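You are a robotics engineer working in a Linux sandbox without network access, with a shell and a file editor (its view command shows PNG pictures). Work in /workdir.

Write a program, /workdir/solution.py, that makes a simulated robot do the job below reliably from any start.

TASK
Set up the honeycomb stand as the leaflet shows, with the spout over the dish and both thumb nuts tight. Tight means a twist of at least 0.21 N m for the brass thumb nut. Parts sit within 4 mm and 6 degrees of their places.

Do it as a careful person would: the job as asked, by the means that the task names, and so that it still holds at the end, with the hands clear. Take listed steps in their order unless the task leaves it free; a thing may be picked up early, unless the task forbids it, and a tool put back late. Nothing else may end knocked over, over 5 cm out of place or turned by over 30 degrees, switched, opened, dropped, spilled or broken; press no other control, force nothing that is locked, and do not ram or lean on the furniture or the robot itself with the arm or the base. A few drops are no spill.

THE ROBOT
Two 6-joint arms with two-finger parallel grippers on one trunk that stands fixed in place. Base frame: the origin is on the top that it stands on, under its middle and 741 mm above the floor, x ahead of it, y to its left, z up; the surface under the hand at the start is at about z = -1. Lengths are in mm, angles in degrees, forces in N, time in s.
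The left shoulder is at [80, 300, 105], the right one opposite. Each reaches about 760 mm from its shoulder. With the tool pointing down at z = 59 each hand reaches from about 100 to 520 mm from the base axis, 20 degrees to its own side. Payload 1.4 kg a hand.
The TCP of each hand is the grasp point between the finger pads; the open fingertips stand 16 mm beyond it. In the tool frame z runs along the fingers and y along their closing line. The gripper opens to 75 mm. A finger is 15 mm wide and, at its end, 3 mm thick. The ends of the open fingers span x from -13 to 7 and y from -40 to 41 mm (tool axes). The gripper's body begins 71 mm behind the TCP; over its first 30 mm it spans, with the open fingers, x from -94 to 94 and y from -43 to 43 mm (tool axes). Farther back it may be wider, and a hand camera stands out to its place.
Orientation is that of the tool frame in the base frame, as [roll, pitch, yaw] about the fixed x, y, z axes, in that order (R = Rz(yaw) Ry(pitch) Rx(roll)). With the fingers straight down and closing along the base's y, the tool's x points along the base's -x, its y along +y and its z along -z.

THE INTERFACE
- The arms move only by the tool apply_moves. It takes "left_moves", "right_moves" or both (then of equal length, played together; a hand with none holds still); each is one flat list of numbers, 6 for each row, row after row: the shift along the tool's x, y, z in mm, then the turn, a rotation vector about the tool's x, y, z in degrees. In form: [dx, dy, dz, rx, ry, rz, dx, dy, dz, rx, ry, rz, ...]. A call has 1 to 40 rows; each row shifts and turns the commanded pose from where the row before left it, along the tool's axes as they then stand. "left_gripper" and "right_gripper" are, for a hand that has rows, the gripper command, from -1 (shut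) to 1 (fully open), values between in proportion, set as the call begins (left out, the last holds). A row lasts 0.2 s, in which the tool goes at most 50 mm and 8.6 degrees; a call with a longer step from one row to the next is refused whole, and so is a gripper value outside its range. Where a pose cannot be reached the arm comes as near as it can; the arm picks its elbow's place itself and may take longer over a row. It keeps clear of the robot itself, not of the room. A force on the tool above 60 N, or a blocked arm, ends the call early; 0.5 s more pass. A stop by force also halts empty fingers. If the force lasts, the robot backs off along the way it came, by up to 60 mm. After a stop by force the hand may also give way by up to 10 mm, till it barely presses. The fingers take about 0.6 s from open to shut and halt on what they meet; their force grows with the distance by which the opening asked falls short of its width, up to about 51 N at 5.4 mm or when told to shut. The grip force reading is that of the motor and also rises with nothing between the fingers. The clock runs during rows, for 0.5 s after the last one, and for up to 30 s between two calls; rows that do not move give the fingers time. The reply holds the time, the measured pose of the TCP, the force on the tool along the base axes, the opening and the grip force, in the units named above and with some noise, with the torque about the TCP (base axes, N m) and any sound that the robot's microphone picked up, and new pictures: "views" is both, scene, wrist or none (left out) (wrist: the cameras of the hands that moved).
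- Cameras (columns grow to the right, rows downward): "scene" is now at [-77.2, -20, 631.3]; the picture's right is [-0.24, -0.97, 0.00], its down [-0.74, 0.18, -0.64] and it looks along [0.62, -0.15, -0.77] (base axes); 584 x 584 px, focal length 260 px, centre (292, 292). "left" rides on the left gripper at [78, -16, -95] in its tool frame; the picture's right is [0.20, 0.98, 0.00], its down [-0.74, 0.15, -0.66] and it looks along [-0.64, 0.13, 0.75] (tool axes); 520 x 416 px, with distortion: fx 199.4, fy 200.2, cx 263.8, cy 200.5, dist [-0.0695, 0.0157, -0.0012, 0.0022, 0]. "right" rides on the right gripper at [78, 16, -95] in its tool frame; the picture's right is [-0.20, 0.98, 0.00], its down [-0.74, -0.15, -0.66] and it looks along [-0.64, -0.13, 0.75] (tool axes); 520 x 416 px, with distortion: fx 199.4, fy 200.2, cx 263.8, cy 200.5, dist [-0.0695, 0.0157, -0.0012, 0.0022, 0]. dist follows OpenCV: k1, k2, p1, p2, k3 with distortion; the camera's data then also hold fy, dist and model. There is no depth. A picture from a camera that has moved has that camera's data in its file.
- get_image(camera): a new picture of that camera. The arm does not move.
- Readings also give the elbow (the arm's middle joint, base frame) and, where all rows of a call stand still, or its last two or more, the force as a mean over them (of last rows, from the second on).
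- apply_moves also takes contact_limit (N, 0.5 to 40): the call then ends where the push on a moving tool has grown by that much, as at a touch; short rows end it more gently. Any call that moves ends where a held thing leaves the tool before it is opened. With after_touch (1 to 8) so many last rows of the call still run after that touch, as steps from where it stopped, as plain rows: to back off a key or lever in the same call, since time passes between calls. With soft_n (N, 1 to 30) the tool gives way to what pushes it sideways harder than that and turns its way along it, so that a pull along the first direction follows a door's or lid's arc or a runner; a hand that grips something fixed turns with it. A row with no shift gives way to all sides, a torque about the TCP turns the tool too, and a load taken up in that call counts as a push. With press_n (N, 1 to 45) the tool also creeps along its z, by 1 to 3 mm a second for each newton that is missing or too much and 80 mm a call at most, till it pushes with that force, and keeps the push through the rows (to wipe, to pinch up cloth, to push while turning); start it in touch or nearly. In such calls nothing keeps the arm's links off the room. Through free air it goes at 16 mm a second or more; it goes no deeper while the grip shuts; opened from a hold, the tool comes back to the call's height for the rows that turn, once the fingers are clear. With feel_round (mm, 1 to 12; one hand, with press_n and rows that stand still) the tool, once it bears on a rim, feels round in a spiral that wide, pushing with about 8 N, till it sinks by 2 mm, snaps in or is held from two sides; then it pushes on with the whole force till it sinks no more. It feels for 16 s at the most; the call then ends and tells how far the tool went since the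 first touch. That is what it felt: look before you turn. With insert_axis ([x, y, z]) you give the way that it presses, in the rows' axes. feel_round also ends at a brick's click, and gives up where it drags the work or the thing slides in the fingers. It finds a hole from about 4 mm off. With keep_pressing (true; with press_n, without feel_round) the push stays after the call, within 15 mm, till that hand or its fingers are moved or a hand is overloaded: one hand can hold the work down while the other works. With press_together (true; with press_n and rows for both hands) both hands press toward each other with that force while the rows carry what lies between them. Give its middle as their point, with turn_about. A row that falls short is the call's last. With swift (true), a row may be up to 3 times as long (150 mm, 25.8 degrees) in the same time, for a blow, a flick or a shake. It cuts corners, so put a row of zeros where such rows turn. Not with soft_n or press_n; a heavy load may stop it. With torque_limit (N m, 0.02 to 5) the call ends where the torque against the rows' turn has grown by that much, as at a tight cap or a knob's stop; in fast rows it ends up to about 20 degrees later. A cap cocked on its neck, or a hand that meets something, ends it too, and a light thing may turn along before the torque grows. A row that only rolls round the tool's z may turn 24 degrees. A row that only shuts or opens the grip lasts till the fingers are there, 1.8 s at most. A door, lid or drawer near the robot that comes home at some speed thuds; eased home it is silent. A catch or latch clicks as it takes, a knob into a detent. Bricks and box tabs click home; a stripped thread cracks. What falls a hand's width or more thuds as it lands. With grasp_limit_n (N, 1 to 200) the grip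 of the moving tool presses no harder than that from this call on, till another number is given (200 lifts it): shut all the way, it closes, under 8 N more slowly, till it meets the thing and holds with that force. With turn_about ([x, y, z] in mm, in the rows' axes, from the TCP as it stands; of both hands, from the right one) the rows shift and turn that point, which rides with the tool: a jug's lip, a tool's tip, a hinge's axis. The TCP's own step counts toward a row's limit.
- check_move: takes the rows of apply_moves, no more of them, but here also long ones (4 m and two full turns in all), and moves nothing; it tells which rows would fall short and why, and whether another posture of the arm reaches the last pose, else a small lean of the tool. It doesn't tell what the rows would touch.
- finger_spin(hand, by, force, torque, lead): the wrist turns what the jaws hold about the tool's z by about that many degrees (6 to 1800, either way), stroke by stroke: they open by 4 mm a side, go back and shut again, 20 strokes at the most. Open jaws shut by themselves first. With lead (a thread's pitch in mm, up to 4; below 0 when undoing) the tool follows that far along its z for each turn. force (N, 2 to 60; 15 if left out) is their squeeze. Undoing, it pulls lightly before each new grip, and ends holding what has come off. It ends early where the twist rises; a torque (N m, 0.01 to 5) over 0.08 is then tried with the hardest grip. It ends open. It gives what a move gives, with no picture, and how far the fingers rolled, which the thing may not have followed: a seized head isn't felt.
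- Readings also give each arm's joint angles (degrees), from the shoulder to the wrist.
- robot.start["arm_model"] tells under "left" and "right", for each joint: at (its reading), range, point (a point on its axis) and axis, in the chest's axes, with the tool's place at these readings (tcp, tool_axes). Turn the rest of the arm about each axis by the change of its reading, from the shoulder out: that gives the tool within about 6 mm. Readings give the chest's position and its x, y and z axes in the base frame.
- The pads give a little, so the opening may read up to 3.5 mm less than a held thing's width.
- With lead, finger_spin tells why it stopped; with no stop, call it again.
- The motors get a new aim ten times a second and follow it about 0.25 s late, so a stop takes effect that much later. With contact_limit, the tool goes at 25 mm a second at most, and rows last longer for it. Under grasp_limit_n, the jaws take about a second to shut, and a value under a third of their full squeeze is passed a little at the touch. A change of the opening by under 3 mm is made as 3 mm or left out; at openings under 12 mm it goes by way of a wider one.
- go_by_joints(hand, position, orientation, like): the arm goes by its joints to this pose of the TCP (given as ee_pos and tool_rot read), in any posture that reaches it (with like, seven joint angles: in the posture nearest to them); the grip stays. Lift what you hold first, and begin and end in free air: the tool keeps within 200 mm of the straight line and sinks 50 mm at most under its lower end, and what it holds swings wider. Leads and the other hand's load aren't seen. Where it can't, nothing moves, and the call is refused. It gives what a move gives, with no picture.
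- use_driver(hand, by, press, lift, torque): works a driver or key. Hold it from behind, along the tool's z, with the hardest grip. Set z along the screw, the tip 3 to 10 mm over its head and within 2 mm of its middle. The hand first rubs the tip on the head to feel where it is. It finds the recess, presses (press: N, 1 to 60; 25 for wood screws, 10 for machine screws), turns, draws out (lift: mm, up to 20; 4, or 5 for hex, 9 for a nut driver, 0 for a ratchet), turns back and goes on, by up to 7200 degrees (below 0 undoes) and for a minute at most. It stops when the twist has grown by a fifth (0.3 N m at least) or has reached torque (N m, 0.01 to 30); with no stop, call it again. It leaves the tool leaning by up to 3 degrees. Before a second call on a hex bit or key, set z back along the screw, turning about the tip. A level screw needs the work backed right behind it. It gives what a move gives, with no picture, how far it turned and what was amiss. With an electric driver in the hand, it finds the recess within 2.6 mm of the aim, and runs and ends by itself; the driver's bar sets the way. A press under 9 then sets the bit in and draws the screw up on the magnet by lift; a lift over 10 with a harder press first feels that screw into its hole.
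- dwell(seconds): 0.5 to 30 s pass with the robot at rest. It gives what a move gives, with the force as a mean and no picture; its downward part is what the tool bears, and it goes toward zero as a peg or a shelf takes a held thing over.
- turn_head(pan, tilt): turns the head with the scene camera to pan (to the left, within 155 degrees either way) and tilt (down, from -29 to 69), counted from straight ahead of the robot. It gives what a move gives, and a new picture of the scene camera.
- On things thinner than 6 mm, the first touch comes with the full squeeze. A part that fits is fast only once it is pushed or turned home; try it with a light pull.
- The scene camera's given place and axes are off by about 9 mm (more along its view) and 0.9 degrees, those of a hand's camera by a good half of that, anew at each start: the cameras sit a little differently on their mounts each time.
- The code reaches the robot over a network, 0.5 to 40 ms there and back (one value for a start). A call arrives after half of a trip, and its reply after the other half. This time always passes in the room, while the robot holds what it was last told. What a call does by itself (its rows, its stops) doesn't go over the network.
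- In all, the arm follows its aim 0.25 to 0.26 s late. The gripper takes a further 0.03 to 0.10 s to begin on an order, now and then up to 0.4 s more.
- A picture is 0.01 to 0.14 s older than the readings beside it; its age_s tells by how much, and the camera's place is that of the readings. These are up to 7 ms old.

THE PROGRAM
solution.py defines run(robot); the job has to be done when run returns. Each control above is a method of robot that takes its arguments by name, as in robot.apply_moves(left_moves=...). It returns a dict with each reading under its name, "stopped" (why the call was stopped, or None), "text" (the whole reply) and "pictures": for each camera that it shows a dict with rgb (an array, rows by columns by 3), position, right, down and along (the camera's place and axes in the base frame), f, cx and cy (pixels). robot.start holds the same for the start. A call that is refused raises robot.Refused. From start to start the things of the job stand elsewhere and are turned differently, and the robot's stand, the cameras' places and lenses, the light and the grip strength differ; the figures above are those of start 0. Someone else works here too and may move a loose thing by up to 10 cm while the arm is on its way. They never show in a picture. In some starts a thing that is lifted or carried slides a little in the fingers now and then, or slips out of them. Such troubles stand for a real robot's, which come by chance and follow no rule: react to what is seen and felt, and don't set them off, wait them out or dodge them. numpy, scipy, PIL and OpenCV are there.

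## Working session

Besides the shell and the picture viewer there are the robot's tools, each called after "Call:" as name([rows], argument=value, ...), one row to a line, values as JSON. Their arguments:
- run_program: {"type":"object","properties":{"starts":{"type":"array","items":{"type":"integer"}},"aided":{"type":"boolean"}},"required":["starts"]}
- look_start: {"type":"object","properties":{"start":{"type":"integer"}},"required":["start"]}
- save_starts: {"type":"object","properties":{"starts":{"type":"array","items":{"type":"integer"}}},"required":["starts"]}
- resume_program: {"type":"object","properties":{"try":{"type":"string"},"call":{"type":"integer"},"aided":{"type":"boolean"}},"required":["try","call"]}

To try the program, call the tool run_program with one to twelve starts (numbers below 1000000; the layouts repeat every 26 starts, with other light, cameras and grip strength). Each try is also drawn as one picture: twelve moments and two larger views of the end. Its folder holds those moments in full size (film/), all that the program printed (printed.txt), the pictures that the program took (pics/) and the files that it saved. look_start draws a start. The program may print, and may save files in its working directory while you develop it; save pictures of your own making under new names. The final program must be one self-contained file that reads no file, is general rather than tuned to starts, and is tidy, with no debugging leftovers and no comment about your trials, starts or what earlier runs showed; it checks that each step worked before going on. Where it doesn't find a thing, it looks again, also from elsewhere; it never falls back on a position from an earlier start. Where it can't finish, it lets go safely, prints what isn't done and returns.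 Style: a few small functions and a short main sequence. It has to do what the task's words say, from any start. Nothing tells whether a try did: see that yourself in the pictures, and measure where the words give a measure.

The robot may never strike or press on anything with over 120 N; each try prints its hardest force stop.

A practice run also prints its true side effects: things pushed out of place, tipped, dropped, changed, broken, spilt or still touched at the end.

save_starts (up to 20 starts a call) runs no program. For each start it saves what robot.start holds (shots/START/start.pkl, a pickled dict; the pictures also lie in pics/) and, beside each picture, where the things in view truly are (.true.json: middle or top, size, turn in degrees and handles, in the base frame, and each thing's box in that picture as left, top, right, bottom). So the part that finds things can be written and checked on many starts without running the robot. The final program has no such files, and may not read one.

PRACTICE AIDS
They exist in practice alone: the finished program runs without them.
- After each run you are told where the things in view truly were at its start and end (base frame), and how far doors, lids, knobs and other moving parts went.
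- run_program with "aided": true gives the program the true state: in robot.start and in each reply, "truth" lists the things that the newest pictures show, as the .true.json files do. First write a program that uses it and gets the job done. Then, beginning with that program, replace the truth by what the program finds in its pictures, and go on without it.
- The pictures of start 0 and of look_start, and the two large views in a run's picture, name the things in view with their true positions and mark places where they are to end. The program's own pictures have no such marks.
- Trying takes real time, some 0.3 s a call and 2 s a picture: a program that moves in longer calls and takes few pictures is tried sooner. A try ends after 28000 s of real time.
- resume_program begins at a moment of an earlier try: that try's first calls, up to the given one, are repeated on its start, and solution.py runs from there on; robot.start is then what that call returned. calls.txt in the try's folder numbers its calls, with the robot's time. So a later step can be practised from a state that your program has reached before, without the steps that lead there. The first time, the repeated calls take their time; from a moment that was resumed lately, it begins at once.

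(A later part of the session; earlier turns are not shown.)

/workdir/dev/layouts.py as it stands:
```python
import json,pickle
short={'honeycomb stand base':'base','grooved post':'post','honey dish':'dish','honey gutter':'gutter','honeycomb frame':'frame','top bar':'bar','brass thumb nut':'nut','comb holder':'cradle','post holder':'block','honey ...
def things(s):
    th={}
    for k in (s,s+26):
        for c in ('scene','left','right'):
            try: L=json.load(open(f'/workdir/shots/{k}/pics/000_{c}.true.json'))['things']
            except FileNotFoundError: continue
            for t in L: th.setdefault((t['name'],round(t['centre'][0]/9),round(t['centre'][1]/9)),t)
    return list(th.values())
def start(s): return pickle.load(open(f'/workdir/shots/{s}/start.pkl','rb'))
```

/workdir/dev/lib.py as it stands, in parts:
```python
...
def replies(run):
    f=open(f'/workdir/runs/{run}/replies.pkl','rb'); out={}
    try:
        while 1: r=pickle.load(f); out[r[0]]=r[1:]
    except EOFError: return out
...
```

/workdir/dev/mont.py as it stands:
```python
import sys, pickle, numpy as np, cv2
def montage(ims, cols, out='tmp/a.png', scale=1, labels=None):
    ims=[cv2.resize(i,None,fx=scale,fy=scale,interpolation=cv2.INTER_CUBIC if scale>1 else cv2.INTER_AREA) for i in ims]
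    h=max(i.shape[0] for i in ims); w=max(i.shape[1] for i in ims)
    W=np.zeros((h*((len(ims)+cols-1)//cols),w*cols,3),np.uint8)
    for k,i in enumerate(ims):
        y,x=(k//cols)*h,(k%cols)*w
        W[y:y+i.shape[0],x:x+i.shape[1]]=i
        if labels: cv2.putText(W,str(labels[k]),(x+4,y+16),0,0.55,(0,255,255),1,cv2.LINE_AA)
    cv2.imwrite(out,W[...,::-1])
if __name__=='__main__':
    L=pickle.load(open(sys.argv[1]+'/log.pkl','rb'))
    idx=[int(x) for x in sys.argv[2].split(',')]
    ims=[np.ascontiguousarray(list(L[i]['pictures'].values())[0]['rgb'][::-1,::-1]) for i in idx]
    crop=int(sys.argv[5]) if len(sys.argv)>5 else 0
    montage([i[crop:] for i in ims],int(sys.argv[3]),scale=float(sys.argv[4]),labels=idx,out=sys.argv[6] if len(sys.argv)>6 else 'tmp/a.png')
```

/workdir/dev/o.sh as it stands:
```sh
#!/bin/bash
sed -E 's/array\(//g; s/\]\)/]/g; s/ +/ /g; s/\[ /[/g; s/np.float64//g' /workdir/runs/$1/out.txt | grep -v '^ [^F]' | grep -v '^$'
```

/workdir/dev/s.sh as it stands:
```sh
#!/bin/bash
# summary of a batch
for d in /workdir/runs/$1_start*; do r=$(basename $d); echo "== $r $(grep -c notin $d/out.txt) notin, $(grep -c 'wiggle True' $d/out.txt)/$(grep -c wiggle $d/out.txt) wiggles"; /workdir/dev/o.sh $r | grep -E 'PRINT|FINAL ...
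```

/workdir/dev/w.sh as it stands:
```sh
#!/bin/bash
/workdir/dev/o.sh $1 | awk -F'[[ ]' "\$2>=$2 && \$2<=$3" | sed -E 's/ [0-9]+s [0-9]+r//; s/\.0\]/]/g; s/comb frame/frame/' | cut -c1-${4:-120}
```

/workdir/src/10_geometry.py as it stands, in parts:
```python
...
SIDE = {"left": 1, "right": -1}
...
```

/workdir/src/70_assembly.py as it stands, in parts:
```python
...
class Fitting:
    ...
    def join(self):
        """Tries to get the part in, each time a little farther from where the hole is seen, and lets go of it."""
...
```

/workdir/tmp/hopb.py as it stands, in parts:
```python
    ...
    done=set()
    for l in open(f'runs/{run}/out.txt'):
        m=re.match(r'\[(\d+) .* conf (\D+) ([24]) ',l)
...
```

Call:
run_program(starts=[2,3,4,6,13,24,5,11,14,18], aided=true)

```text
start 2: the program ran to its end; ended at 1672 s after 625 calls; force stops 0; side effects: none; picture: runs/025_start2/film.png
truly, at the start (base frame, mm): honeycomb stand base middle [263.0, 57.0, 9.0], turned -91.0 degrees; grooved post middle [132.0, 361.0, 96.0], turned 80.0 degrees; grooved post middle [81.0, 124.0, 96.0], turned 64.0 degrees; honey dish middle [31.0, -125.0, 9.0], turned -134.0 degrees; honey gutter middle [492.0, -333.0, 3.0], turned 51.0 degrees; honeycomb frame middle [403.0, 386.0, 48.0], turned -94.0 degrees; top bar middle [224.0, -261.0, -2.0], turned -103.0 degrees; brass thumb nut middle [434.0, 72.0, 0.0], turned 28.0 degrees; brass thumb nut middle [438.0, -35.0, 0.0], turned -175.0 degrees; comb holder middle [403.0, 386.0, 3.0], turned -94.0 degrees; post holder middle [235.0, 352.0, 6.0], turned -89.0 degrees; honeycomb stand leaflet middle [579.0, 70.0, 124.0], turned -86.0 degrees
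truly, at the end (base frame, mm): honeycomb stand base middle [263.0, 57.0, 9.0], turned -91.0 degrees; grooved post middle [294.0, 166.0, 105.0], turned -92.0 degrees; grooved post middle [290.0, -53.0, 105.0], turned 88.0 degrees; honey dish middle [222.0, 58.0, 36.0], turned -176.0 degrees; honey gutter middle [271.0, 57.0, 78.0], turned -91.0 degrees; honeycomb frame middle [292.0, 57.0, 139.0], turned 89.0 degrees; top bar middle [292.0, 57.0, 197.0], turned -91.0 degrees; brass thumb nut middle [295.0, 170.0, 211.0], turned 94.0 degrees; brass thumb nut middle [290.0, -57.0, 211.0], turned 112.0 degrees; post holder middle [235.0, 352.0, 6.0], turned -89.0 degrees

start 3: the program ran to its end; ended at 1638 s after 646 calls; force stops 0; side effects: none; picture: runs/025_start3/film.png
truly, at the start (base frame, mm): honeycomb stand base middle [307.0, -211.0, 13.0], turned -100.0 degrees; grooved post middle [151.0, 37.0, 100.0], turned 2.0 degrees; grooved post middle [119.0, -25.0, 100.0], turned 2.0 degrees; honey dish middle [222.0, -515.0, 13.0], turned 128.0 degrees; honey gutter middle [440.0, -524.0, 7.0], turned -104.0 degrees; honeycomb frame middle [412.0, 122.0, 52.0], turned -101.0 degrees; top bar middle [317.0, -606.0, 2.0], turned -96.0 degrees; brass thumb nut middle [166.0, -93.0, 4.0], turned 161.0 degrees; brass thumb nut middle [300.0, -419.0, 4.0], turned 140.0 degrees; comb holder middle [412.0, 122.0, 7.0], turned -101.0 degrees; post holder middle [291.0, 96.0, 10.0], turned -90.0 degrees; honeycomb stand leaflet middle [628.0, -156.0, 128.0], turned -89.0 degrees
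truly, at the end (base frame, mm): honeycomb stand base middle [307.0, -211.0, 13.0], turned -100.0 degrees; grooved post middle [355.0, -108.0, 109.0], turned -101.0 degrees; grooved post middle [317.0, -325.0, 109.0], turned 79.0 degrees; honey dish middle [266.0, -203.0, 40.0], turned -155.0 degrees; honey gutter middle [315.0, -213.0, 81.0], turned -100.0 degrees; honeycomb frame middle [336.0, -216.0, 142.0], turned -100.0 degrees; top bar middle [336.0, -215.0, 200.0], turned 81.0 degrees; brass thumb nut middle [356.0, -104.0, 214.0], turned -160.0 degrees; brass thumb nut middle [316.0, -329.0, 214.0], turned 102.0 degrees

start 4: the program ran to its end; ended at 2245 s after 929 calls; force stops 1, the hardest at 78 N; side effects: none; picture: runs/025_start4/film.png
truly, at the start (base frame, mm): honeycomb stand base middle [310.0, 244.0, 12.0], turned 169.0 degrees; grooved post middle [142.0, 604.0, 100.0], turned -105.0 degrees; grooved post middle [105.0, 482.0, 100.0], turned -16.0 degrees; honey dish middle [39.0, 106.0, 13.0], turned -122.0 degrees; honey gutter middle [508.0, -142.0, 6.0], turned 71.0 degrees; honeycomb frame middle [435.0, 516.0, 51.0], turned -83.0 degrees; top bar middle [246.0, -117.0, 1.0], turned 50.0 degrees; brass thumb nut middle [200.0, 65.0, 3.0], turned -47.0 degrees; brass thumb nut middle [338.0, 51.0, 3.0], turned -172.0 degrees; honeycomb stand leaflet middle [605.0, 253.0, 128.0], turned -95.0 degrees; comb holder middle [435.0, 516.0, 6.0], turned -83.0 degrees; post holder middle [282.0, 512.0, 9.0], turned -93.0 degrees
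truly, at the end (base frame, mm):

start 6: the program ran to its end; ended at 1895 s after 750 calls; force stops 0; side effects: none; picture: runs/025_start6/film.png
truly, at the start (base frame, mm): honeycomb stand base middle [367.0, 262.0, 8.0], turned -97.0 degrees; grooved post middle [369.0, 529.0, 95.0], turned 44.0 degrees; grooved post middle [281.0, 662.0, 95.0], turned -79.0 degrees; honey dish middle [207.0, -104.0, 8.0], turned -93.0 degrees; honey gutter middle [500.0, -158.0, 2.0], turned 103.0 degrees; honeycomb frame middle [498.0, 550.0, 47.0], turned -91.0 degrees; top bar middle [199.0, 47.0, -3.0], turned -180.0 degrees; brass thumb nut middle [233.0, 239.0, -1.0], turned -115.0 degrees; brass thumb nut middle [360.0, -231.0, -1.0], turned 132.0 degrees; honeycomb stand leaflet middle [642.0, 196.0, 123.0], turned -91.0 degrees; comb holder middle [498.0, 550.0, 2.0], turned -91.0 degrees; post holder middle [254.0, 571.0, 5.0], turned -91.0 degrees
truly, at the end (base frame, mm): honeycomb stand base middle [367.0, 262.0, 8.0], turned -97.0 degrees; grooved post middle [382.0, 149.0, 104.0], turned 82.0 degrees; grooved post middle [409.0, 366.0, 104.0], turned -98.0 degrees; honey dish middle [327.0, 268.0, 35.0], turned 140.0 degrees; honey gutter middle [374.0, 260.0, 77.0], turned -97.0 degrees; honeycomb frame middle [396.0, 258.0, 138.0], turned 83.0 degrees; top bar middle [395.0, 258.0, 196.0], turned -97.0 degrees; brass thumb nut middle [381.0, 145.0, 210.0], turned 150.0 degrees; brass thumb nut middle [410.0, 370.0, 210.0], turned 160.0 degrees; post holder middle [254.0, 571.0, 5.0], turned -91.0 degrees; comb holder middle [495.0, 550.0, 2.0], turned -91.0 degrees

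start 13: the program ran to its end; ended at 1711 s after 682 calls; force stops 0; side effects: none; picture: runs/025_start13/film.png
truly, at the start (base frame, mm): honeycomb stand base middle [270.0, 117.0, 15.0], turned 92.0 degrees; grooved post middle [182.0, 337.0, 103.0], turned -15.0 degrees; grooved post middle [364.0, 342.0, 103.0], turned -149.0 degrees; honey dish middle [299.0, -268.0, 15.0], turned 28.0 degrees; honey gutter middle [526.0, -202.0, 9.0], turned -168.0 degrees; honeycomb frame middle [448.0, 435.0, 54.0], turned -79.0 degrees; top bar middle [374.0, -215.0, 4.0], turned -88.0 degrees; brass thumb nut middle [421.0, -391.0, 6.0], turned -4.0 degrees; brass thumb nut middle [226.0, -83.0, 6.0], turned 175.0 degrees; post holder middle [278.0, 384.0, 12.0], turned -86.0 degrees; comb holder middle [448.0, 435.0, 9.0], turned -79.0 degrees
truly, at the end (base frame, mm): honeycomb stand base middle [270.0, 117.0, 15.0], turned 92.0 degrees; grooved post middle [237.0, 226.0, 112.0], turned -88.0 degrees; grooved post middle [244.0, 7.0, 112.0], turned 91.0 degrees; honey gutter middle [262.0, 116.0, 84.0], turned 92.0 degrees; honeycomb frame middle [241.0, 117.0, 145.0], turned 92.0 degrees; top bar middle [241.0, 116.0, 203.0], turned -88.0 degrees; brass thumb nut middle [245.0, 3.0, 217.0], turned -21.0 degrees; brass thumb nut middle [237.0, 230.0, 217.0], turned 166.0 degrees; post holder middle [278.0, 384.0, 12.0], turned -86.0 degrees; comb holder middle [448.0, 435.0, 9.0], turned -79.0 degrees

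start 24: the program ran to its end; ended at 2554 s after 1010 calls; force stops 0; side effects: none; picture: runs/025_start24/film.png
truly, at the start (base frame, mm): honeycomb stand base middle [473.0, 82.0, 11.0], turned -145.0 degrees; grooved post middle [449.0, 426.0, 99.0], turned -174.0 degrees; grooved post middle [650.0, 73.0, 99.0], turned 122.0 degrees; honey dish middle [90.0, -54.0, 11.0], turned -161.0 degrees; honey gutter middle [268.0, -212.0, 5.0], turned 61.0 degrees; honeycomb frame middle [741.0, 260.0, 50.0], turned -144.0 degrees; top bar middle [200.0, -92.0, 0.0], turned -146.0 degrees; brass thumb nut middle [326.0, 213.0, 2.0], turned -41.0 degrees; brass thumb nut middle [150.0, 206.0, 2.0], turned 94.0 degrees; post holder middle [629.0, 344.0, 8.0], turned 40.0 degrees; honeycomb stand leaflet middle [664.0, -84.0, 127.0], turned -139.0 degrees; egg pan leaflet middle [735.0, -304.0, 127.0], turned 40.0 degrees; comb holder middle [741.0, 260.0, 5.0], turned -144.0 degrees; slotted bridge middle [666.0, -578.0, -1.0], turned 40.0 degrees
truly, at the end (base frame, mm): honeycomb stand base middle [473.0, 82.0, 11.0], turned -145.0 degrees; grooved post middle [580.0, 122.0, 108.0], turned -145.0 degrees; grooved post middle [400.0, -5.0, 108.0], turned 35.0 degrees; honey dish middle [450.0, 116.0, 38.0], turned 11.0 degrees; honey gutter middle [477.0, 75.0, 80.0], turned -145.0 degrees; honeycomb frame middle [490.0, 59.0, 141.0], turned 35.0 degrees; top bar middle [490.0, 60.0, 199.0], turned 35.0 degrees; brass thumb nut middle [155.0, -5.0, 2.0], turned -7.0 degrees; brass thumb nut middle [152.0, -192.0, 2.0], turned 63.0 degrees

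start 5: the program ran to its end; ended at 1307 s after 486 calls; force stops 0; side effects: none; picture: runs/025_start5/film.png
truly, at the start (base frame, mm): honeycomb stand base middle [319.0, -240.0, 15.0], turned 13.0 degrees; grooved post middle [92.0, -31.0, 103.0], turned -72.0 degrees; grooved post middle [206.0, 24.0, 103.0], turned 140.0 degrees; honey dish middle [187.0, -638.0, 15.0], turned -50.0 degrees; honey gutter middle [422.0, -507.0, 9.0], turned -100.0 degrees; honeycomb frame middle [454.0, 8.0, 54.0], turned -102.0 degrees; top bar middle [318.0, -594.0, 4.0], turned -91.0 degrees; brass thumb nut middle [191.0, -482.0, 6.0], turned 127.0 degrees; post holder middle [316.0, 104.0, 12.0], turned -96.0 degrees; honeycomb stand leaflet middle [630.0, -222.0, 131.0], turned -96.0 degrees; comb holder middle [454.0, 8.0, 9.0], turned -102.0 degrees
truly, at the end (base frame, mm): honeycomb stand base middle [319.0, -240.0, 15.0], turned 13.0 degrees; grooved post middle [206.0, -236.0, 112.0], turned 13.0 degrees; grooved post middle [420.0, -187.0, 112.0], turned -167.0 degrees; honey gutter middle [318.0, -233.0, 84.0], turned 13.0 degrees; honeycomb frame middle [312.0, -211.0, 145.0], turned -167.0 degrees; top bar middle [313.0, -212.0, 203.0], turned 13.0 degrees; brass thumb nut middle [243.0, -550.0, 6.0], turned 162.0 degrees; brass thumb nut middle [423.0, -186.0, 217.0], turned 23.0 degrees

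start 11: the program ran to its end; ended at 1545 s after 602 calls; force stops 0; side effects: none; picture: runs/025_start11/film.png
truly, at the start (base frame, mm): honeycomb stand base middle [389.0, -26.0, 8.0], turned 85.0 degrees; grooved post middle [203.0, 22.0, 96.0], turned -122.0 degrees; grooved post middle [381.0, 255.0, 96.0], turned 31.0 degrees; honey dish middle [239.0, -139.0, 8.0], turned 147.0 degrees; honey gutter middle [455.0, -319.0, 2.0], turned -86.0 degrees; honeycomb frame middle [469.0, 316.0, 47.0], turned -86.0 degrees; top bar middle [280.0, -368.0, -3.0], turned -102.0 degrees; brass thumb nut middle [581.0, -386.0, -1.0], turned 143.0 degrees; brass thumb nut middle [123.0, -194.0, -1.0], turned 122.0 degrees; post holder middle [293.0, 270.0, 5.0], turned -89.0 degrees; comb holder middle [469.0, 316.0, 2.0], turned -86.0 degrees; honeycomb stand leaflet middle [621.0, -69.0, 124.0], turned -91.0 degrees
truly, at the end (base frame, mm): honeycomb stand base middle [389.0, -26.0, 8.0], turned 85.0 degrees; grooved post middle [351.0, -132.0, 105.0], turned 84.0 degrees; grooved post middle [369.0, 86.0, 105.0], turned -95.0 degrees; honey gutter middle [381.0, -25.0, 77.0], turned 85.0 degrees; honeycomb frame middle [360.0, -23.0, 138.0], turned 85.0 degrees; top bar middle [359.0, -24.0, 196.0], turned 86.0 degrees; brass thumb nut middle [369.0, 89.0, 210.0], turned 159.0 degrees; brass thumb nut middle [350.0, -136.0, 210.0], turned -157.0 degrees

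start 14: the program ran to its end; ended at 2353 s after 871 calls; force stops 0; side effects: none; picture: runs/025_start14/film.png
truly, at the start (base frame, mm): honeycomb stand base middle [339.0, 140.0, 15.0], turned -173.0 degrees; grooved post middle [172.0, 372.0, 103.0], turned 176.0 degrees; grooved post middle [555.0, 390.0, 103.0], turned 83.0 degrees; honey dish middle [94.0, -83.0, 15.0], turned 60.0 degrees; honey gutter middle [560.0, -221.0, 9.0], turned -10.0 degrees; honeycomb frame middle [396.0, 393.0, 54.0], turned -99.0 degrees; top bar middle [277.0, -276.0, 4.0], turned -90.0 degrees; brass thumb nut middle [367.0, -14.0, 6.0], turned 63.0 degrees; brass thumb nut middle [385.0, -116.0, 6.0], turned 10.0 degrees; comb holder middle [396.0, 393.0, 9.0], turned -99.0 degrees; post holder middle [274.0, 364.0, 12.0], turned -86.0 degrees; honeycomb stand leaflet middle [615.0, 126.0, 131.0], turned -89.0 degrees
truly, at the end (base frame, mm): honeycomb stand base middle [339.0, 140.0, 15.0], turned -173.0 degrees; grooved post middle [233.0, 98.0, 112.0], turned 6.0 degrees; grooved post middle [451.0, 124.0, 112.0], turned -174.0 degrees; honey dish middle [334.0, 180.0, 42.0], turned -126.0 degrees; honey gutter middle [339.0, 131.0, 84.0], turned -173.0 degrees; honeycomb frame middle [342.0, 110.0, 145.0], turned -173.0 degrees; top bar middle [341.0, 111.0, 203.0], turned 7.0 degrees; brass thumb nut middle [229.0, 98.0, 217.0], turned 1.0 degrees; brass thumb nut middle [455.0, 124.0, 217.0], turned -24.0 degrees; post holder middle [274.0, 364.0, 12.0], turned -86.0 degrees

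start 18: the program ran to its end; ended at 1476 s after 597 calls; force stops 0; side effects: none; picture: runs/025_start18/film.png
truly, at the start (base frame, mm): honeycomb stand base middle [290.0, 113.0, 16.0], turned 151.0 degrees; grooved post middle [496.0, 233.0, 104.0], turned 165.0 degrees; grooved post middle [362.0, 312.0, 104.0], turned -59.0 degrees; honey dish middle [219.0, -147.0, 16.0], turned 77.0 degrees; honey gutter middle [549.0, -205.0, 10.0], turned 107.0 degrees; honeycomb frame middle [445.0, 424.0, 55.0], turned -83.0 degrees; top bar middle [377.0, -282.0, 5.0], turned 98.0 degrees; brass thumb nut middle [503.0, 66.0, 7.0], turned -86.0 degrees; brass thumb nut middle [252.0, -340.0, 7.0], turned -26.0 degrees; post holder middle [289.0, 403.0, 13.0], turned -85.0 degrees; comb holder middle [445.0, 424.0, 10.0], turned -83.0 degrees
truly, at the end (base frame, mm): honeycomb stand base middle [290.0, 112.0, 16.0], turned 151.0 degrees; grooved post middle [372.0, 35.0, 113.0], turned 151.0 degrees; grooved post middle [180.0, 139.0, 113.0], turned -29.0 degrees; honey gutter middle [286.0, 106.0, 85.0], turned 152.0 degrees; honeycomb frame middle [276.0, 88.0, 146.0], turned 152.0 degrees; top bar middle [276.0, 87.0, 204.0], turned -28.0 degrees; brass thumb nut middle [375.0, 33.0, 218.0], turned -54.0 degrees; brass thumb nut middle [176.0, 141.0, 218.0], turned 111.0 degrees; post holder middle [289.0, 403.0, 13.0], turned -85.0 degrees; comb holder middle [445.0, 424.0, 10.0], turned -83.0 degrees
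```

```bash
cd /workdir; dev/s.sh 025 190 | grep -v FINAL
```

```text
== 025_start11 1 notin, 2/3 wiggles
[319 862s] TEXT left hand out of reach,  (row 2: the arm would meet the robot's body; short by 7 mm and 0 degrees)
[320 863s] PRINT thumb nut: out of reach
== 025_start13 2 notin, 1/3 wiggles
[123 388s] PRINT post: no free path
== 025_start14 0 notin, 0/1 wiggles
[76 259s] TEXT right hand out of reach,  (row 21: the arm would meet the other arm; short by 4 mm and 1 degrees)
[76 259s] PRINT dish: it found no way there; nothing moved
[354 962s] PRINT comb frame: the base is not where it was
[420 1156s] found base [339.6 138.6 17.2] up1
[658 1777s] PRINT thumb nut: the base is not where it was
[724 1975s] found base [339.6 138.5 17.2] up1
== 025_start18 0 notin, 0/0 wiggles
== 025_start2 2 notin, 1/1 wiggles
== 025_start24 0 notin, 2/2 wiggles
[193 557s] TEXT right hand out of reach,  (row 10: the arm would meet the robot's body; short by 4 mm and 1 degrees)
[194 557s] PRINT gutter: out of reach
[197 560s] TEXT right hand out of reach,  (row 3: the arm would meet the robot's body; short by 5 mm and 0 degrees)
[315 816s] TEXT right hand out of reach,  (row 3: the arm would meet the robot's body; short by 4 mm and 0 degrees)
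[316 817s] PRINT top bar: out of reach
[460 1171s] PRINT thumb nut: it does not come to lie right in the fingers
[554 1410s] PRINT thumb nut: it does not come to lie right in the fingers
[560 1449s] PRINT thumb nut: the thumb nut is not where it was
[612 1597s] found thumb nut [228.6 -54.2 8] up1
[702 1794s] PRINT thumb nut: it does not come to lie right in the fingers
[710 1829s] TEXT left hand out of reach,  (row 2: the arm would meet the robot's body; short by 7 mm and 0 degrees)
[710 1829s] PRINT thumb nut: it found no way there; nothing moved
[809 2066s] PRINT thumb nut: it does not come to lie right in the fingers
[907 2305s] PRINT thumb nut: it does not come to lie right in the fingers
[1004 2536s] PRINT thumb nut: it does not come to lie right in the fingers
[1007 2553s] PRINT Not done (too many mishaps): thumb nut, thumb nut
== 025_start3 1 notin, 2/4 wiggles
[332 861s] PRINT top bar: it does not sit right
== 025_start4 10 notin, 1/2 wiggles
[544 1341s] PRINT thumb nut: it does not come to lie right in the fingers
[629 1526s] PRINT thumb nut: it does not come to lie right in the fingers
[754 1753s] PRINT thumb nut: it does not go in
[848 1982s] PRINT thumb nut: it does not come to lie right in the fingers
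[873 2058s] PRINT thumb nut: stopped in row 6 (left hand): the held thing left the tool
[925 2203s] found thumb nut [225.7 363.1 8] up-1
[925 2203s] PRINT thumb nut: no way to grasp it and bring it there
[929 2245s] PRINT thumb nut: no way to grasp it and bring it there
[929 2245s] PRINT thumb nut: no way to grasp it and bring it there
[929 2245s] PRINT Not done (too many mishaps): thumb nut
== 025_start5 0 notin, 1/1 wiggles
[428 1091s] TEXT heard: thud
[429 1091s] PRINT thumb nut: stopped in row 11 (right hand): the held thing left the tool
[481 1236s] found thumb nut [247.8 -553.7 8] up-1
[481 1236s] PRINT thumb nut: no way to grasp it and bring it there
[485 1276s] PRINT thumb nut: no way to grasp it and bring it there
[485 1276s] PRINT thumb nut: no way to grasp it and bring it there
[485 1276s] PRINT thumb nut: no way to grasp it and bring it there
[485 1276s] PRINT thumb nut: no way to grasp it and bring it there
[485 1276s] PRINT thumb nut: no way to grasp it and bring it there
[485 1276s] PRINT thumb nut: no way to grasp it and bring it there
[485 1276s] PRINT Not done (too many mishaps): thumb nut
== 025_start6 5 notin, 1/6 wiggles
[305 783s] PRINT comb frame: the comb frame is not where it was
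[357 927s] found comb frame [503.5 549.1 56] up1
```

```bash
cd /workdir && dev/w.sh 025_start24 370 470 110; dev/w.sh 025_start4 455 875 125 | grep -v 'conf base' | head -90
```

```text
[376] conf thumb nut 1 [1.4] [-1.0 -0.4 -0.2] 3.4
[376] took left 26.6 [2.2 4.2 19.3]
[388] conf thumb nut 2 [1.7] [2.0 -0.2 -0] 2.6
[388] put down
[393] conf thumb nut 1 [1.9] [-1.8 -0.1 0] 0.0
[400] conf thumb nut 1 [1.4] [-0.9 -0.3 -0.3] 1.8
[400] took left 26.3 [3.3 3.0 19.2]
[412] conf thumb nut 2 [1.5] [1.0 1.0 -0] 0.6
[412] put down
[417] conf thumb nut 1 [1.5] [1.1 0.7 -0] 0.2
[424] conf thumb nut 1 [1.5] [-0.0 -0.4 -0.1] 0.3
[424] took left 26.6 [0.2 0.3 20.4]
[436] conf thumb nut 2 [1.2] [0.1 -2.1 -0] 0.9
[436] put down
[441] conf thumb nut 1 [1.9] [-1.2 1.4 0] 0.3
[448] conf thumb nut 1 [1.3] [-0.5 -0.3 -0.1] 1.1
[448] took left 25.8 [4.5 1.6 19.3]
[460] conf thumb nut 2 [1.7] [0.4 0.5 0] 1.0
[460] put down
[460] PRINT thumb nut: it does not come to lie right in the fingers
[463] checkpoint thumb nut
[466] conf thumb nut 1 [1.7] [0.4 0.1 -0] 0.1
[456] conf thumb nut 1 [1.2] [-1.1 0.5 -0] 0.0
[463] conf thumb nut 1 [1.3] [0.3 0.0 -0.5] 0.4
[463] took left 25.1 [0.6 -1.8 19.8]
[474] conf thumb nut 2 [1.2] [-1.0 -0.2 0] 1.7
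[474] put down
[478] conf thumb nut 1 [1.9] [0.7 0.9 0] 0.1
[485] conf thumb nut 1 [1.2] [-6.5 -0.2 10.5] 0.3
[485] took left 24.9 [-4.4 -1.5 31.5]
[497] conf thumb nut 2 [1.6] [1.7 0.2 0] 3.2
[497] put down
[502] conf thumb nut 1 [1.8] [0.6 0.8 0] 0.2
[509] conf thumb nut 1 [1.2] [0.1 -0.0 0.7] 1.2
[509] took left 25.2 [-5.4 -1.6 19.6]
[521] conf thumb nut 2 [1.4] [0.5 1.6 -0] 2.7
[521] put down
[526] conf thumb nut 1 [1.9] [0.3 0.3 0] 0.2
[533] conf thumb nut 1 [1.2] [-0.6 0.0 -0.4] 1.4
[533] took left 25.6 [-4.4 -1.3 19]
[544] conf thumb nut 2 [1.6] [-0.3 1.2 0] 0.1
[544] put down
[544] PRINT thumb nut: it does not come to lie right in the fingers
[547] checkpoint thumb nut
[550] conf thumb nut 1 [1.3] [0.0 0.9 -0] 0.5
[557] conf thumb nut 1 [1.6] [1.8 -0.0 -0.4] 0.3
[557] took right 25.1 [0.5 -1.6 20.1]
[570] conf thumb nut 2 [1.5] [0.1 1.7 -0] 0.5
[570] put down
[575] conf thumb nut 1 [1.3] [-0.1 1.2 -0] 0.0
[582] conf thumb nut 1 [1.6] [-0.2 -0.2 0.3] 0.7
[582] took right 27.0 [2.1 -0.4 20.6]
[591] conf thumb nut 2 [1.5] [-0.2 2.3 -0] 3.6
[591] put down
[594] conf thumb nut 1 [1.5] [0.3 0.1 -0] 0.2
[601] conf thumb nut 1 [1.1] [-2.9 -0.2 1] 1.7
[601] took right 26.8 [4.3 -0.6 20.9]
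[610] conf thumb nut 2 [1.4] [0.7 0.3 -0] 0.4
[610] put down
[613] conf thumb nut 1 [1.4] [-0.6 0.2 -0] 0.5
[620] conf thumb nut 1 [1.4] [-0.3 -0.4 1.2] 0.2
[620] took right 26.7 [2.2 -0.6 21.5]
[629] conf thumb nut 2 [1.5] [0.2 1.7 -0] 0.2
[629] put down
[629] PRINT thumb nut: it does not come to lie right in the fingers
[631] checkpoint thumb nut
[634] conf thumb nut 1 [1.6] [1.8 -0.9 0] 0.3
[641] conf thumb nut 1 [1.3] [0.2 -0.3 -1] 0.4
[641] took left 26.6 [-4.2 -0.9 18.4]
[650] conf thumb nut 4 [0.8] [0.1 -0.0 -0.2] 0.3
[652] settled [-0.2 -0.1 3.1] [115.9 27.6 228]y108t1 [-113.8 29.8 219]y-15t0
[655] notin [3.7 -1.2 4.5] [111.6 28.8 229]y77t1 [-115.9 30.4 219]y-15t1 
[657] conf thumb nut 2 [0.8] [-0.8 0.1 1] 0.7
[663] settled [-0.1 -0.0 3.8] [113.5 29.2 227]y107t1 [-114.8 29.6 219]y-14t0
[666] notin [1.8 0.2 6.3] [111.6 28.8 229]y77t1 [-116.9 30.2 219]y-14t1 
[668] conf thumb nut 2 [0.9] [-0.0 0.1 0.1] 0.5
[670] settled [0.1 -1.0 3.6] [112.3 30.0 227]y107t1 [-115.7 29.5 220]y-14t1
[673] notin [2.0 -1.1 5.7] [110.4 29.6 229]y77t1 [-117.7 29.1 219]y-14t1 
[682] conf thumb nut 4 [0.6] [0.6 -0.3 -0.8] 0.2
[688] settled [-0.2 1.5 4] [112.0 31.0 228]y107t1 [-116.2 27.4 219]y-13t1
[691] notin [1.7 2.4 6.5] [110.1 30.5 230]y76t1 [-118.4 28.0 219]y-14t1 
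[693] conf thumb nut 2 [0.9] [-1.0 0.3 1.4] 1.6
[699] settled [1.0 -0.5 4.3] [112.2 30.0 229]y106t0 [-116.2 27.4 220]y-13t1
[702] notin [3.2 -1.5 6.5] [109.8 31.5 230]y76t1 [-118.4 28.0 219]y-13t1 
[704] conf thumb nut 2 [1] [-1.0 0.2 1.2] 0.5
[710] settled [3.9 -1.5 4.7] [109.6 32.5 230]y105t1 [-118.6 29.0 219]y-13t1
[713] notin [6.2 -2.7 7.5] [107.5 33.1 233]y75t2 [-120.8 29.5 219]y-13t2 
[722] conf thumb nut 4 [0.6] [0.1 0.0 -0.1] 0.3
[728] settled [-1.2 2.8 2.8] [110.3 29.6 229]y103t1 [-117.6 29.2 219]y-14t1
[731] notin [6.6 -0.6 7.1] [103.4 33.2 233]y72t3 [-124.9 29.7 219]y-13t3 
[733] conf thumb nut 2 [0.9] [0.4 -0.3 -0.8] 0.9
[739] settled [-0.1 -2.7 4.4] [110.4 33.7 229]y100t2 [-117.6 29.2 219]y-13t1
[742] notin [2.2 -2.0 6] [107.7 32.1 230]y70t2 [-118.6 29.0 219]y-13t1 
[744] conf thumb nut 2 [0.8] [2.0 -0.3 -2.7] 0.3
[750] settled [0.9 1.0 2.8] [109.2 34.5 226]y100t2 [-117.6 29.2 219]y-13t1
[753] notin [2.3 1.0 6.6] [108.0 35.2 229]y70t2 [-118.8 29.9 219]y-13t1 
[754] PRINT thumb nut: it does not go in
[757] STOP stopped in row 25 (left hand): the force on the tool passed its limit at 78 N (the readings are from after the sto
[757] TEXT stops so far: 1, the hardest at 78 N
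[757] TEXT stopped in row 25 (left hand): the force on the tool passed its limit at 78 N (the readings are from after the sto
[758] TEXT stops so far: 1, the hardest at 78 N
[759] TEXT stops so far: 1, the hardest at 78 N
[759] checkpoint thumb nut
[760] TEXT stops so far: 1, the hardest at 78 N
[761] TEXT stops so far: 1, the hardest at 78 N
[762] TEXT stops so far: 1, the hardest at 78 N
[763] TEXT stops so far: 1, the hardest at 78 N
[764] TEXT stops so far: 1, the hardest at 78 N
[765] TEXT stops so far: 1, the hardest at 78 N
[766] TEXT stops so far: 1, the hardest at 78 N
[767] TEXT stops so far: 1, the hardest at 78 N
[768] TEXT stops so far: 1, the hardest at 78 N
```

```bash
cd /workdir && cat tmp/plan.py tmp/why.py tmp/gap.py
```

```text
exec(open('dev/lib.py').read())
def lean(T): return np.degrees(np.arccos(-T[2,2]))*(1 if T[2,0]<0 else -1)
def mkroom(s):
    room=Room(types.SimpleNamespace(start=layouts.start(s))); room.things+=true_things(layouts.things(s)); return room
if __name__=='__main__':
  for s in map(int,sys.argv[1:]):
    room=mkroom(s); out=[]
    for place in leaflet(room):
        sh=place.shape; free=[t for t in room.all(sh) if t not in room.stand()]
        if not free: continue
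        t=min(free,key=lambda t:norm(t.middle()-place.middle())); t0=time.time(); goals=place.goals()
        P=Plan(room,t,list(goals),waystations(room,t))
        try:
            ch=P.chain(); g=ch[-1][0]; d=goals[g][1]
            out.append(f"{sh.name[-4:]} "+''.join(({'air':'^','table':'_','start':''}[st.kind])+a.hand[0].upper() for st,a,G,w in ch[:-1])+f" c{P.total:.0f}"+(f" x{ch[-1][2][0,3]:.0f}" if sh in(FRAME,) else '')+(f" DROP{d}" if d else ''))
        except Trouble: out.append(f"{sh.name[-4:]} FAIL")
        t.put(place.T,place.on)
        if sh is NUT:
            try: a,l,f,e=longest_stroke(room,t); out[-1]+=f' {a.hand[0]}{f-e:.0f}'
            except Trouble: out[-1]+=' NOSTROKE'
    print(s,' | '.join(out),flush=True)
__name__='x'; exec(open('tmp/plan.py').read())
def setup(s,k):
    room=mkroom(s)
    for i,place in enumerate(leaflet(room)):
        sh=place.shape; free=[t for t in room.all(sh) if t not in room.stand()]
        if not free: continue
        t=min(free,key=lambda t:norm(t.middle()-place.middle()))
        if i==k: return room,place,t
        t.put(place.T,place.on)
def why(P,st,top=2):
    room=P.room; out=[]
    P.costs.pop(st,None); P.checked={c for c in P.checked if c[0] is not st}
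    r=P.rough(st).copy(); e=P.exact(st)
    for a in (0,1):
        g=np.flatnonzero(r[a]<np.inf); s=f'{"LR"[a]} rough {len(g)} exact {np.isfinite(e[a]).sum()} {e[a].min():.1f}'
        if len(g) and np.isinf(e[a].min()):
            q,c,rad,w=P.postures(st,a,g); other=room.arms[1-a]; spare=room.arms[a].leeway(q).min(1)
            parts={sh.name+str(i):(gaps(c,rad,[(T,sh)],POLE*(1,1,1,0)-(900,0,0,0))+1)[:,:-1].reshape(len(g),-1).min(1) for i,(T,sh) in enumerate(room.placed(P.thing))}
            parts['table']=(gaps(c,rad,[],POLE-(900,0,0,0))+1)[:,:-1].reshape(len(g),-1).min(1)
            parts['self']=(arm_gaps(c+1000*Z,rad,[],[])+1).reshape(len(g),-1).min(1)
            parts['other']=(gaps(c+1000*Z,rad,[],np.vstack([POLE,other.body(other.berth,75)])+(0,0,1000,0))+1)[:,:-1].reshape(len(g),-1).min(1)
            worst=np.minimum(np.min(list(parts.values()),0),spare)
            for k in np.argsort(-worst)[:top]: s+=f' | spare {spare[k]:.1f} lean {lean(st.T@P.G[g[k]]):.0f} '+str({n:round(v[k]) for n,v in parts.items() if v[k]<0.01 and (n=="table" or v[k]<parts["table"][k]-.01)})
        out.append(s)
    return '\n    '.join(out)
for a in sys.argv[1:]:
    s,k=map(int,a.split(':')); room,place,t=setup(s,k); goals=list(place.goals()); P=Plan(room,t,goals,[])
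    print(a,t.shape.name,t.middle().round(),'yaw',round(yaw(t.pose())),'up',t.pose()[2,2].round(),'->',place.middle().round(),'base yaw',round(yaw(room.all(BASE)[0].pose())))
    print('  start',why(P,Station('start',t.pose(),headroom(room,t))))
    l=np.array([P.exact(g) for g in goals]); print('  goal',l.min((0,2)))
    if np.isinf(l.min()): print('  goal0',why(P,goals[0]))
exec(open('/workdir/dev/lib.py').read())
run=sys.argv[1]; R=replies(run)
for n,(name,kw,r) in R.items():
    if 'would meet' in r['text'] or 'blocked' in r['text']:
        room=Room(types.SimpleNamespace(start=r)); A=[a for a in room.arms if a.hand+'_moves' in kw][0]; B=A.other
        a,ra=A.spheres(A.read,A.opening); out=[]
        for nm,S in (('pole',POLE),('other',np.c_[B.spheres(B.read,B.opening)]),('own',np.c_[a,ra][-9:])):
            D=cdist(a,S[:,:3])-ra[:,None]-S[:,3]
            if nm=='own': D[-16:]=999
            i,j=np.unravel_index(D.argmin(),D.shape)
            if D[i,j]<90: out.append(f'{nm} {D[i,j]:.0f} #{i} {a[i].round()} r{ra[i]:.0f} vs {S[j].round()}')
        print(n,r['text'].split('\n')[0][-70:],A.read.round(),out)
```

```bash
cd /workdir && for r in $(ls runs | grep -E '^02[45]_'); do dev/o.sh $r | awk '/checkpoint thumb/{f=1} f' | grep -E 'settled|IN|notin' | sed -E 's/ [0-9]+s [0-9]+r//' | python3 -c "
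import sys,re
o=[]
for l in sys.stdin:
    v=re.findall(r'\[([^\]]*)\]',l); z=[x.split() for x in v[2:]]; z=[x for x in z if float(x[2])>221]
    o.append(l.split()[1][:3]+' '+v[1].split()[2]+'/'+(z[0][2][:3] if z else '?'))
print('$r',' '.join(o[:10]))"; done; cat dev/r.py; python3 dev/r.py 025_start4 651 667 | cut -c1-200
```

```text
024_start1 set 2.6/227 IN 1.7/226 set 2.9/227 IN 1.3/225 FIN 46.0/?
024_start13 
024_start16 set 0.9/224 IN 1.1/225 set 2.8/227 IN 0.4/225 FIN 44.0/?
024_start22 set 4.1/228 IN 0.9/225 set 4.7/229 IN 0.7/225 FIN 44.0/?
024_start3 
024_start4 
024_start6 
024_start8 set 2.8/227 IN 1.5/225 set 4.7/229 not 11.0/236 set 4.0/228 IN 1.4/226 FIN 44.0/?
024_start9 set 0.5/225 IN 0.4/225 set 2.9/227 IN 1.2/225 FIN 44.0/?
025_start13 set 3.3/228 IN 1.4/225 set 2.4/227 IN 1.0/225 FIN 114.0/?
025_start18 set 2.3/226 IN 1.4/225 set 1.8/227 IN 0.4/225 FIN 114.0/?
025_start2 set 3.5/228 not 12.0/236 set 4.2/229 not 9.4/235 set 3.8/228 IN 1.5/226 set 3.5/228 IN 0.7/225 FIN 44.0/?
025_start3 set 3.3/227 IN 1.0/224 set 3.6/227 IN 1.2/224 FIN 44.0/?
025_start6 set 1.6/226 IN 1.0/225 set 3.2/228 IN 0.4/225 FIN 44.0/?
exec(open('/workdir/dev/lib.py').read())
R=replies(sys.argv[1])
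for n in range(int(sys.argv[2]),int(sys.argv[3])+1):
    name,kw,r=R[n]; hs=[h for h in SIDE if h+'_moves' in kw or kw.get('hand')==h]
    for h in hs: print(n,name[:5],h[0],len(kw.get(h+'_moves',[]))//6,{k.replace(h+'_',''):(round(v,2) if isinstance(v,float) else v) for k,v in kw.items() if not isinstance(v,list)},r[h+'_ee_pos'],np.round(r[h+'_joint angles']).astype(int).tolist(),'F',r[h+'_force'],'w',r[h+'_gripper_width'],r[h+'_grip_force'],(r['stopped'] or '')[:60],r.get('sound',''))
651 apply l 4 {} [187.1, 233.8, 242.4] [29, -39, 0, 104, 82, 92, 3] F [0.8, -0.1, 0.2] w 26.4 55.1  
652 apply l 1 {} [189.1, 233.6, 242.1] [28, -39, 0, 104, 82, 92, 2] F [-1.1, -0.1, -0.7] w 26.4 54.4  
653 apply l 3 {} [188.9, 234.0, 239.1] [28, -39, 0, 105, 81, 91, 2] F [1.0, -0.4, 4.6] w 26.4 55.2  
654 apply l 8 {} [191.6, 237.3, 236.8] [14, -36, 0, 104, 86, 71, -37] F [0.2, -1.2, 3.2] w 26.2 55.0  
655 apply l 6 {} [195.1, 236.5, 241.6] [14, -34, 0, 102, 87, 71, -38] F [0.5, 0.8, -7.1] w 26.2 54.7  
656 apply l 8 {} [193.8, 230.5, 245.4] [28, -37, 0, 102, 82, 92, 2] F [3.9, 0.1, -8.9] w 26.2 55.3  
657 apply l 1 {'views': 'wrist'} [193.9, 230.6, 245.3] [28, -37, 0, 102, 82, 92, 2] F [3.3, 0.0, -8.4] w 26.2 55.2  
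657 apply r 1 {'views': 'wrist'} [259.9, 155.9, 257.7] [46, 30, 0, 88, -16, 15, 90] F [-0.4, -1.4, 0.1] w 40.6 0.1  
658 apply l 3 {} [190.2, 231.6, 242.0] [30, -38, 0, 104, 82, 92, 4] F [2.6, -0.8, -5.8] w 26.2 54.9  
659 apply l 1 {} [190.4, 232.0, 241.9] [29, -38, 0, 104, 82, 92, 4] F [1.5, -1.0, -5.9] w 26.2 55.7  
660 apply l 1 {} [190.4, 232.1, 242.1] [29, -38, 0, 104, 82, 92, 4] F [1.4, -0.7, -5.6] w 26.2 54.7  
661 apply l 1 {} [190.4, 232.3, 241.9] [29, -38, 0, 104, 82, 92, 3] F [2.0, -2.1, -6.9] w 26.2 55.3  
662 apply l 1 {} [190.6, 232.9, 241.6] [28, -38, 0, 104, 82, 91, 3] F [2.2, -0.3, -6.8] w 26.2 54.6  
663 apply l 1 {} [189.6, 231.1, 241.9] [30, -38, 0, 104, 82, 93, 4] F [3.7, 0.2, -7.5] w 26.2 55.2  
664 apply l 3 {} [188.2, 232.3, 239.6] [30, -38, 0, 104, 82, 93, 4] F [3.2, -0.8, 1.8] w 26.2 55.1  
665 apply l 8 {} [190.7, 237.9, 237.9] [15, -36, 0, 103, 86, 72, -36] F [1.7, -0.9, 3.5] w 26.2 55.4  
666 apply l 6 {} [194.7, 236.4, 242.7] [15, -34, 0, 101, 87, 72, -36] F [1.6, 0.4, -8.4] w 26.2 54.9  
667 apply l 8 {} [193.6, 230.2, 246.4] [29, -36, 0, 102, 83, 92, 3] F [6.0, -1.3, -10.2] w 26.2 55.5  Traceback (most recent call last):
  File "<string>", line 6, in <module>
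    o.append(l.split()[1][:3]+' '+v[1].split()[2]+'/'+(z[0][2][:3] if z else '?'))
                                  ~^^^
IndexError: list index out of range
Traceback (most recent call last):
  File "<string>", line 6, in <module>
    o.append(l.split()[1][:3]+' '+v[1].split()[2]+'/'+(z[0][2][:3] if z else '?'))
                                  ~^^^
IndexError: list index out of range
Traceback (most recent call last):
  File "<string>", line 6, in <module>
    o.append(l.split()[1][:3]+' '+v[1].split()[2]+'/'+(z[0][2][:3] if z else '?'))
                                  ~^^^
IndexError: list index out of range
Traceback (most recent call last):
  File "<string>", line 6, in <module>
    o.append(l.split()[1][:3]+' '+v[1].split()[2]+'/'+(z[0][2][:3] if z else '?'))
                                  ~^^^
IndexError: list index out of range
Traceback (most recent call last):
  File "<string>", line 6, in <module>
    o.append(l.split()[1][:3]+' '+v[1].split()[2]+'/'+(z[0][2][:3] if z else '?'))
                                  ~^^^
IndexError: list index out of range
Traceback (most recent call last):
  File "<string>", line 6, in <module>
    o.append(l.split()[1][:3]+' '+v[1].split()[2]+'/'+(z[0][2][:3] if z else '?'))
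                                  ~^^^
IndexError: list index out of range
```

```bash
cd /workdir && cat > tmp/pull.py <<'E'
exec(open('dev/lib.py').read())
import re
for run in sorted(os.listdir('runs')):
    if run[:3] not in sys.argv[1:]: continue
    L=open(f'runs/{run}/out.txt').read().split('checkpoint thumb',1)
    if len(L)<2: continue
    R=replies(run); o=[]
    for m in re.finditer(r'\[(\d+) \S+ \S+\]  (IN|notin) \[\S+ \S+ (\S+)\]',L[1]):
        n=int(m[1]); h=[h for h in SIDE if h+'_moves' in R[n][1]][0]
        o.append(f"{m[2][0]} h{m[3]} dz{R[n][2][h+'_ee_pos'][2]-R[n-1][2][h+'_ee_pos'][2]:.1f} F{R[n-1][2][h+'_force'][2]:.1f}>{R[n][2][h+'_force'][2]:.1f}")
    print(run[:3],run[9:],' | '.join(o[:5]))
E
python3 tmp/pull.py 021 023 024 025
```

```text
023 0 I h0.3 dz1.6 F0.7>-7.9 | I h0.9 dz1.3 F-1.1>-8.5
023 12 I h1.7 dz2.0 F2.7>-7.8 | I h0.6 dz1.2 F-0.7>-4.2
023 15 I h0.9 dz2.4 F5.4>-6.4 | I h0.8 dz1.1 F-0.5>-5.9
023 17 I h1.0 dz1.3 F-0.2>-8.4 | I h0.7 dz0.6 F4.4>-6.2
023 22 I h11.4 dz1.0 F14.6>7.0 | I h10.2 dz0.8 F10.9>1.9
023 7 n h12.8 dz11.5 F0.5>-1.0 | n h11.4 dz10.3 F0.7>-3.5 | I h1.3 dz1.4 F1.2>-6.4 | I h2.0 dz2.0 F-0.1>-6.5
024 1 I h1.7 dz1.3 F2.4>-4.8 | I h1.3 dz0.9 F3.3>-6.1
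024 10 I h1.3 dz1.1 F1.1>-6.5 | I h0.7 dz1.2 F2.1>-3.8
024 16 I h1.1 dz1.4 F-0.8>-7.3 | I h0.4 dz0.9 F1.0>-5.9
024 22 I h0.9 dz0.7 F2.7>-5.5 | I h0.7 dz0.8 F0.5>-7.2
024 8 I h1.5 dz1.3 F5.0>-6.4 | n h11.0 dz10.2 F0.6>-3.4 | I h1.4 dz1.4 F2.3>-8.3
024 9 I h0.4 dz0.9 F2.0>-9.2 | I h1.2 dz1.3 F0.6>-7.5
025 11 I h2.0 dz2.5 F-1.1>-4.0 | I h0.6 dz1.2 F-4.1>-6.4
025 13 I h1.4 dz2.9 F-0.3>-7.3 | I h1.0 dz1.1 F1.2>-8.8
025 14 I h0.6 dz0.9 F2.9>-6.2 | I h0.7 dz1.0 F2.4>-4.9
025 18 I h1.4 dz1.4 F-0.1>-5.8 | I h0.4 dz1.2 F0.2>-5.8
025 2 n h12.0 dz11.5 F1.0>-1.5 | n h9.4 dz9.1 F-0.6>-4.2 | I h1.5 dz1.5 F3.9>-6.9 | I h0.7 dz1.0 F5.7>-8.3
025 24 
025 3 I h1.0 dz0.7 F4.1>-5.5 | I h1.2 dz1.1 F1.7>-3.9
025 4 I h1.1 dz1.2 F2.4>-5.6 | n h4.5 dz4.8 F3.2>-7.1 | n h6.3 dz4.8 F3.5>-8.4 | n h5.7 dz4.1 F-1.7>-13.0 | n h6.5 dz5.4 F0.8>-6.8
025 5 I h1.0 dz1.1 F0.1>-7.2
025 6 I h1.0 dz1.2 F2.5>-5.3 | I h0.4 dz1.1 F0.8>-6.5
```

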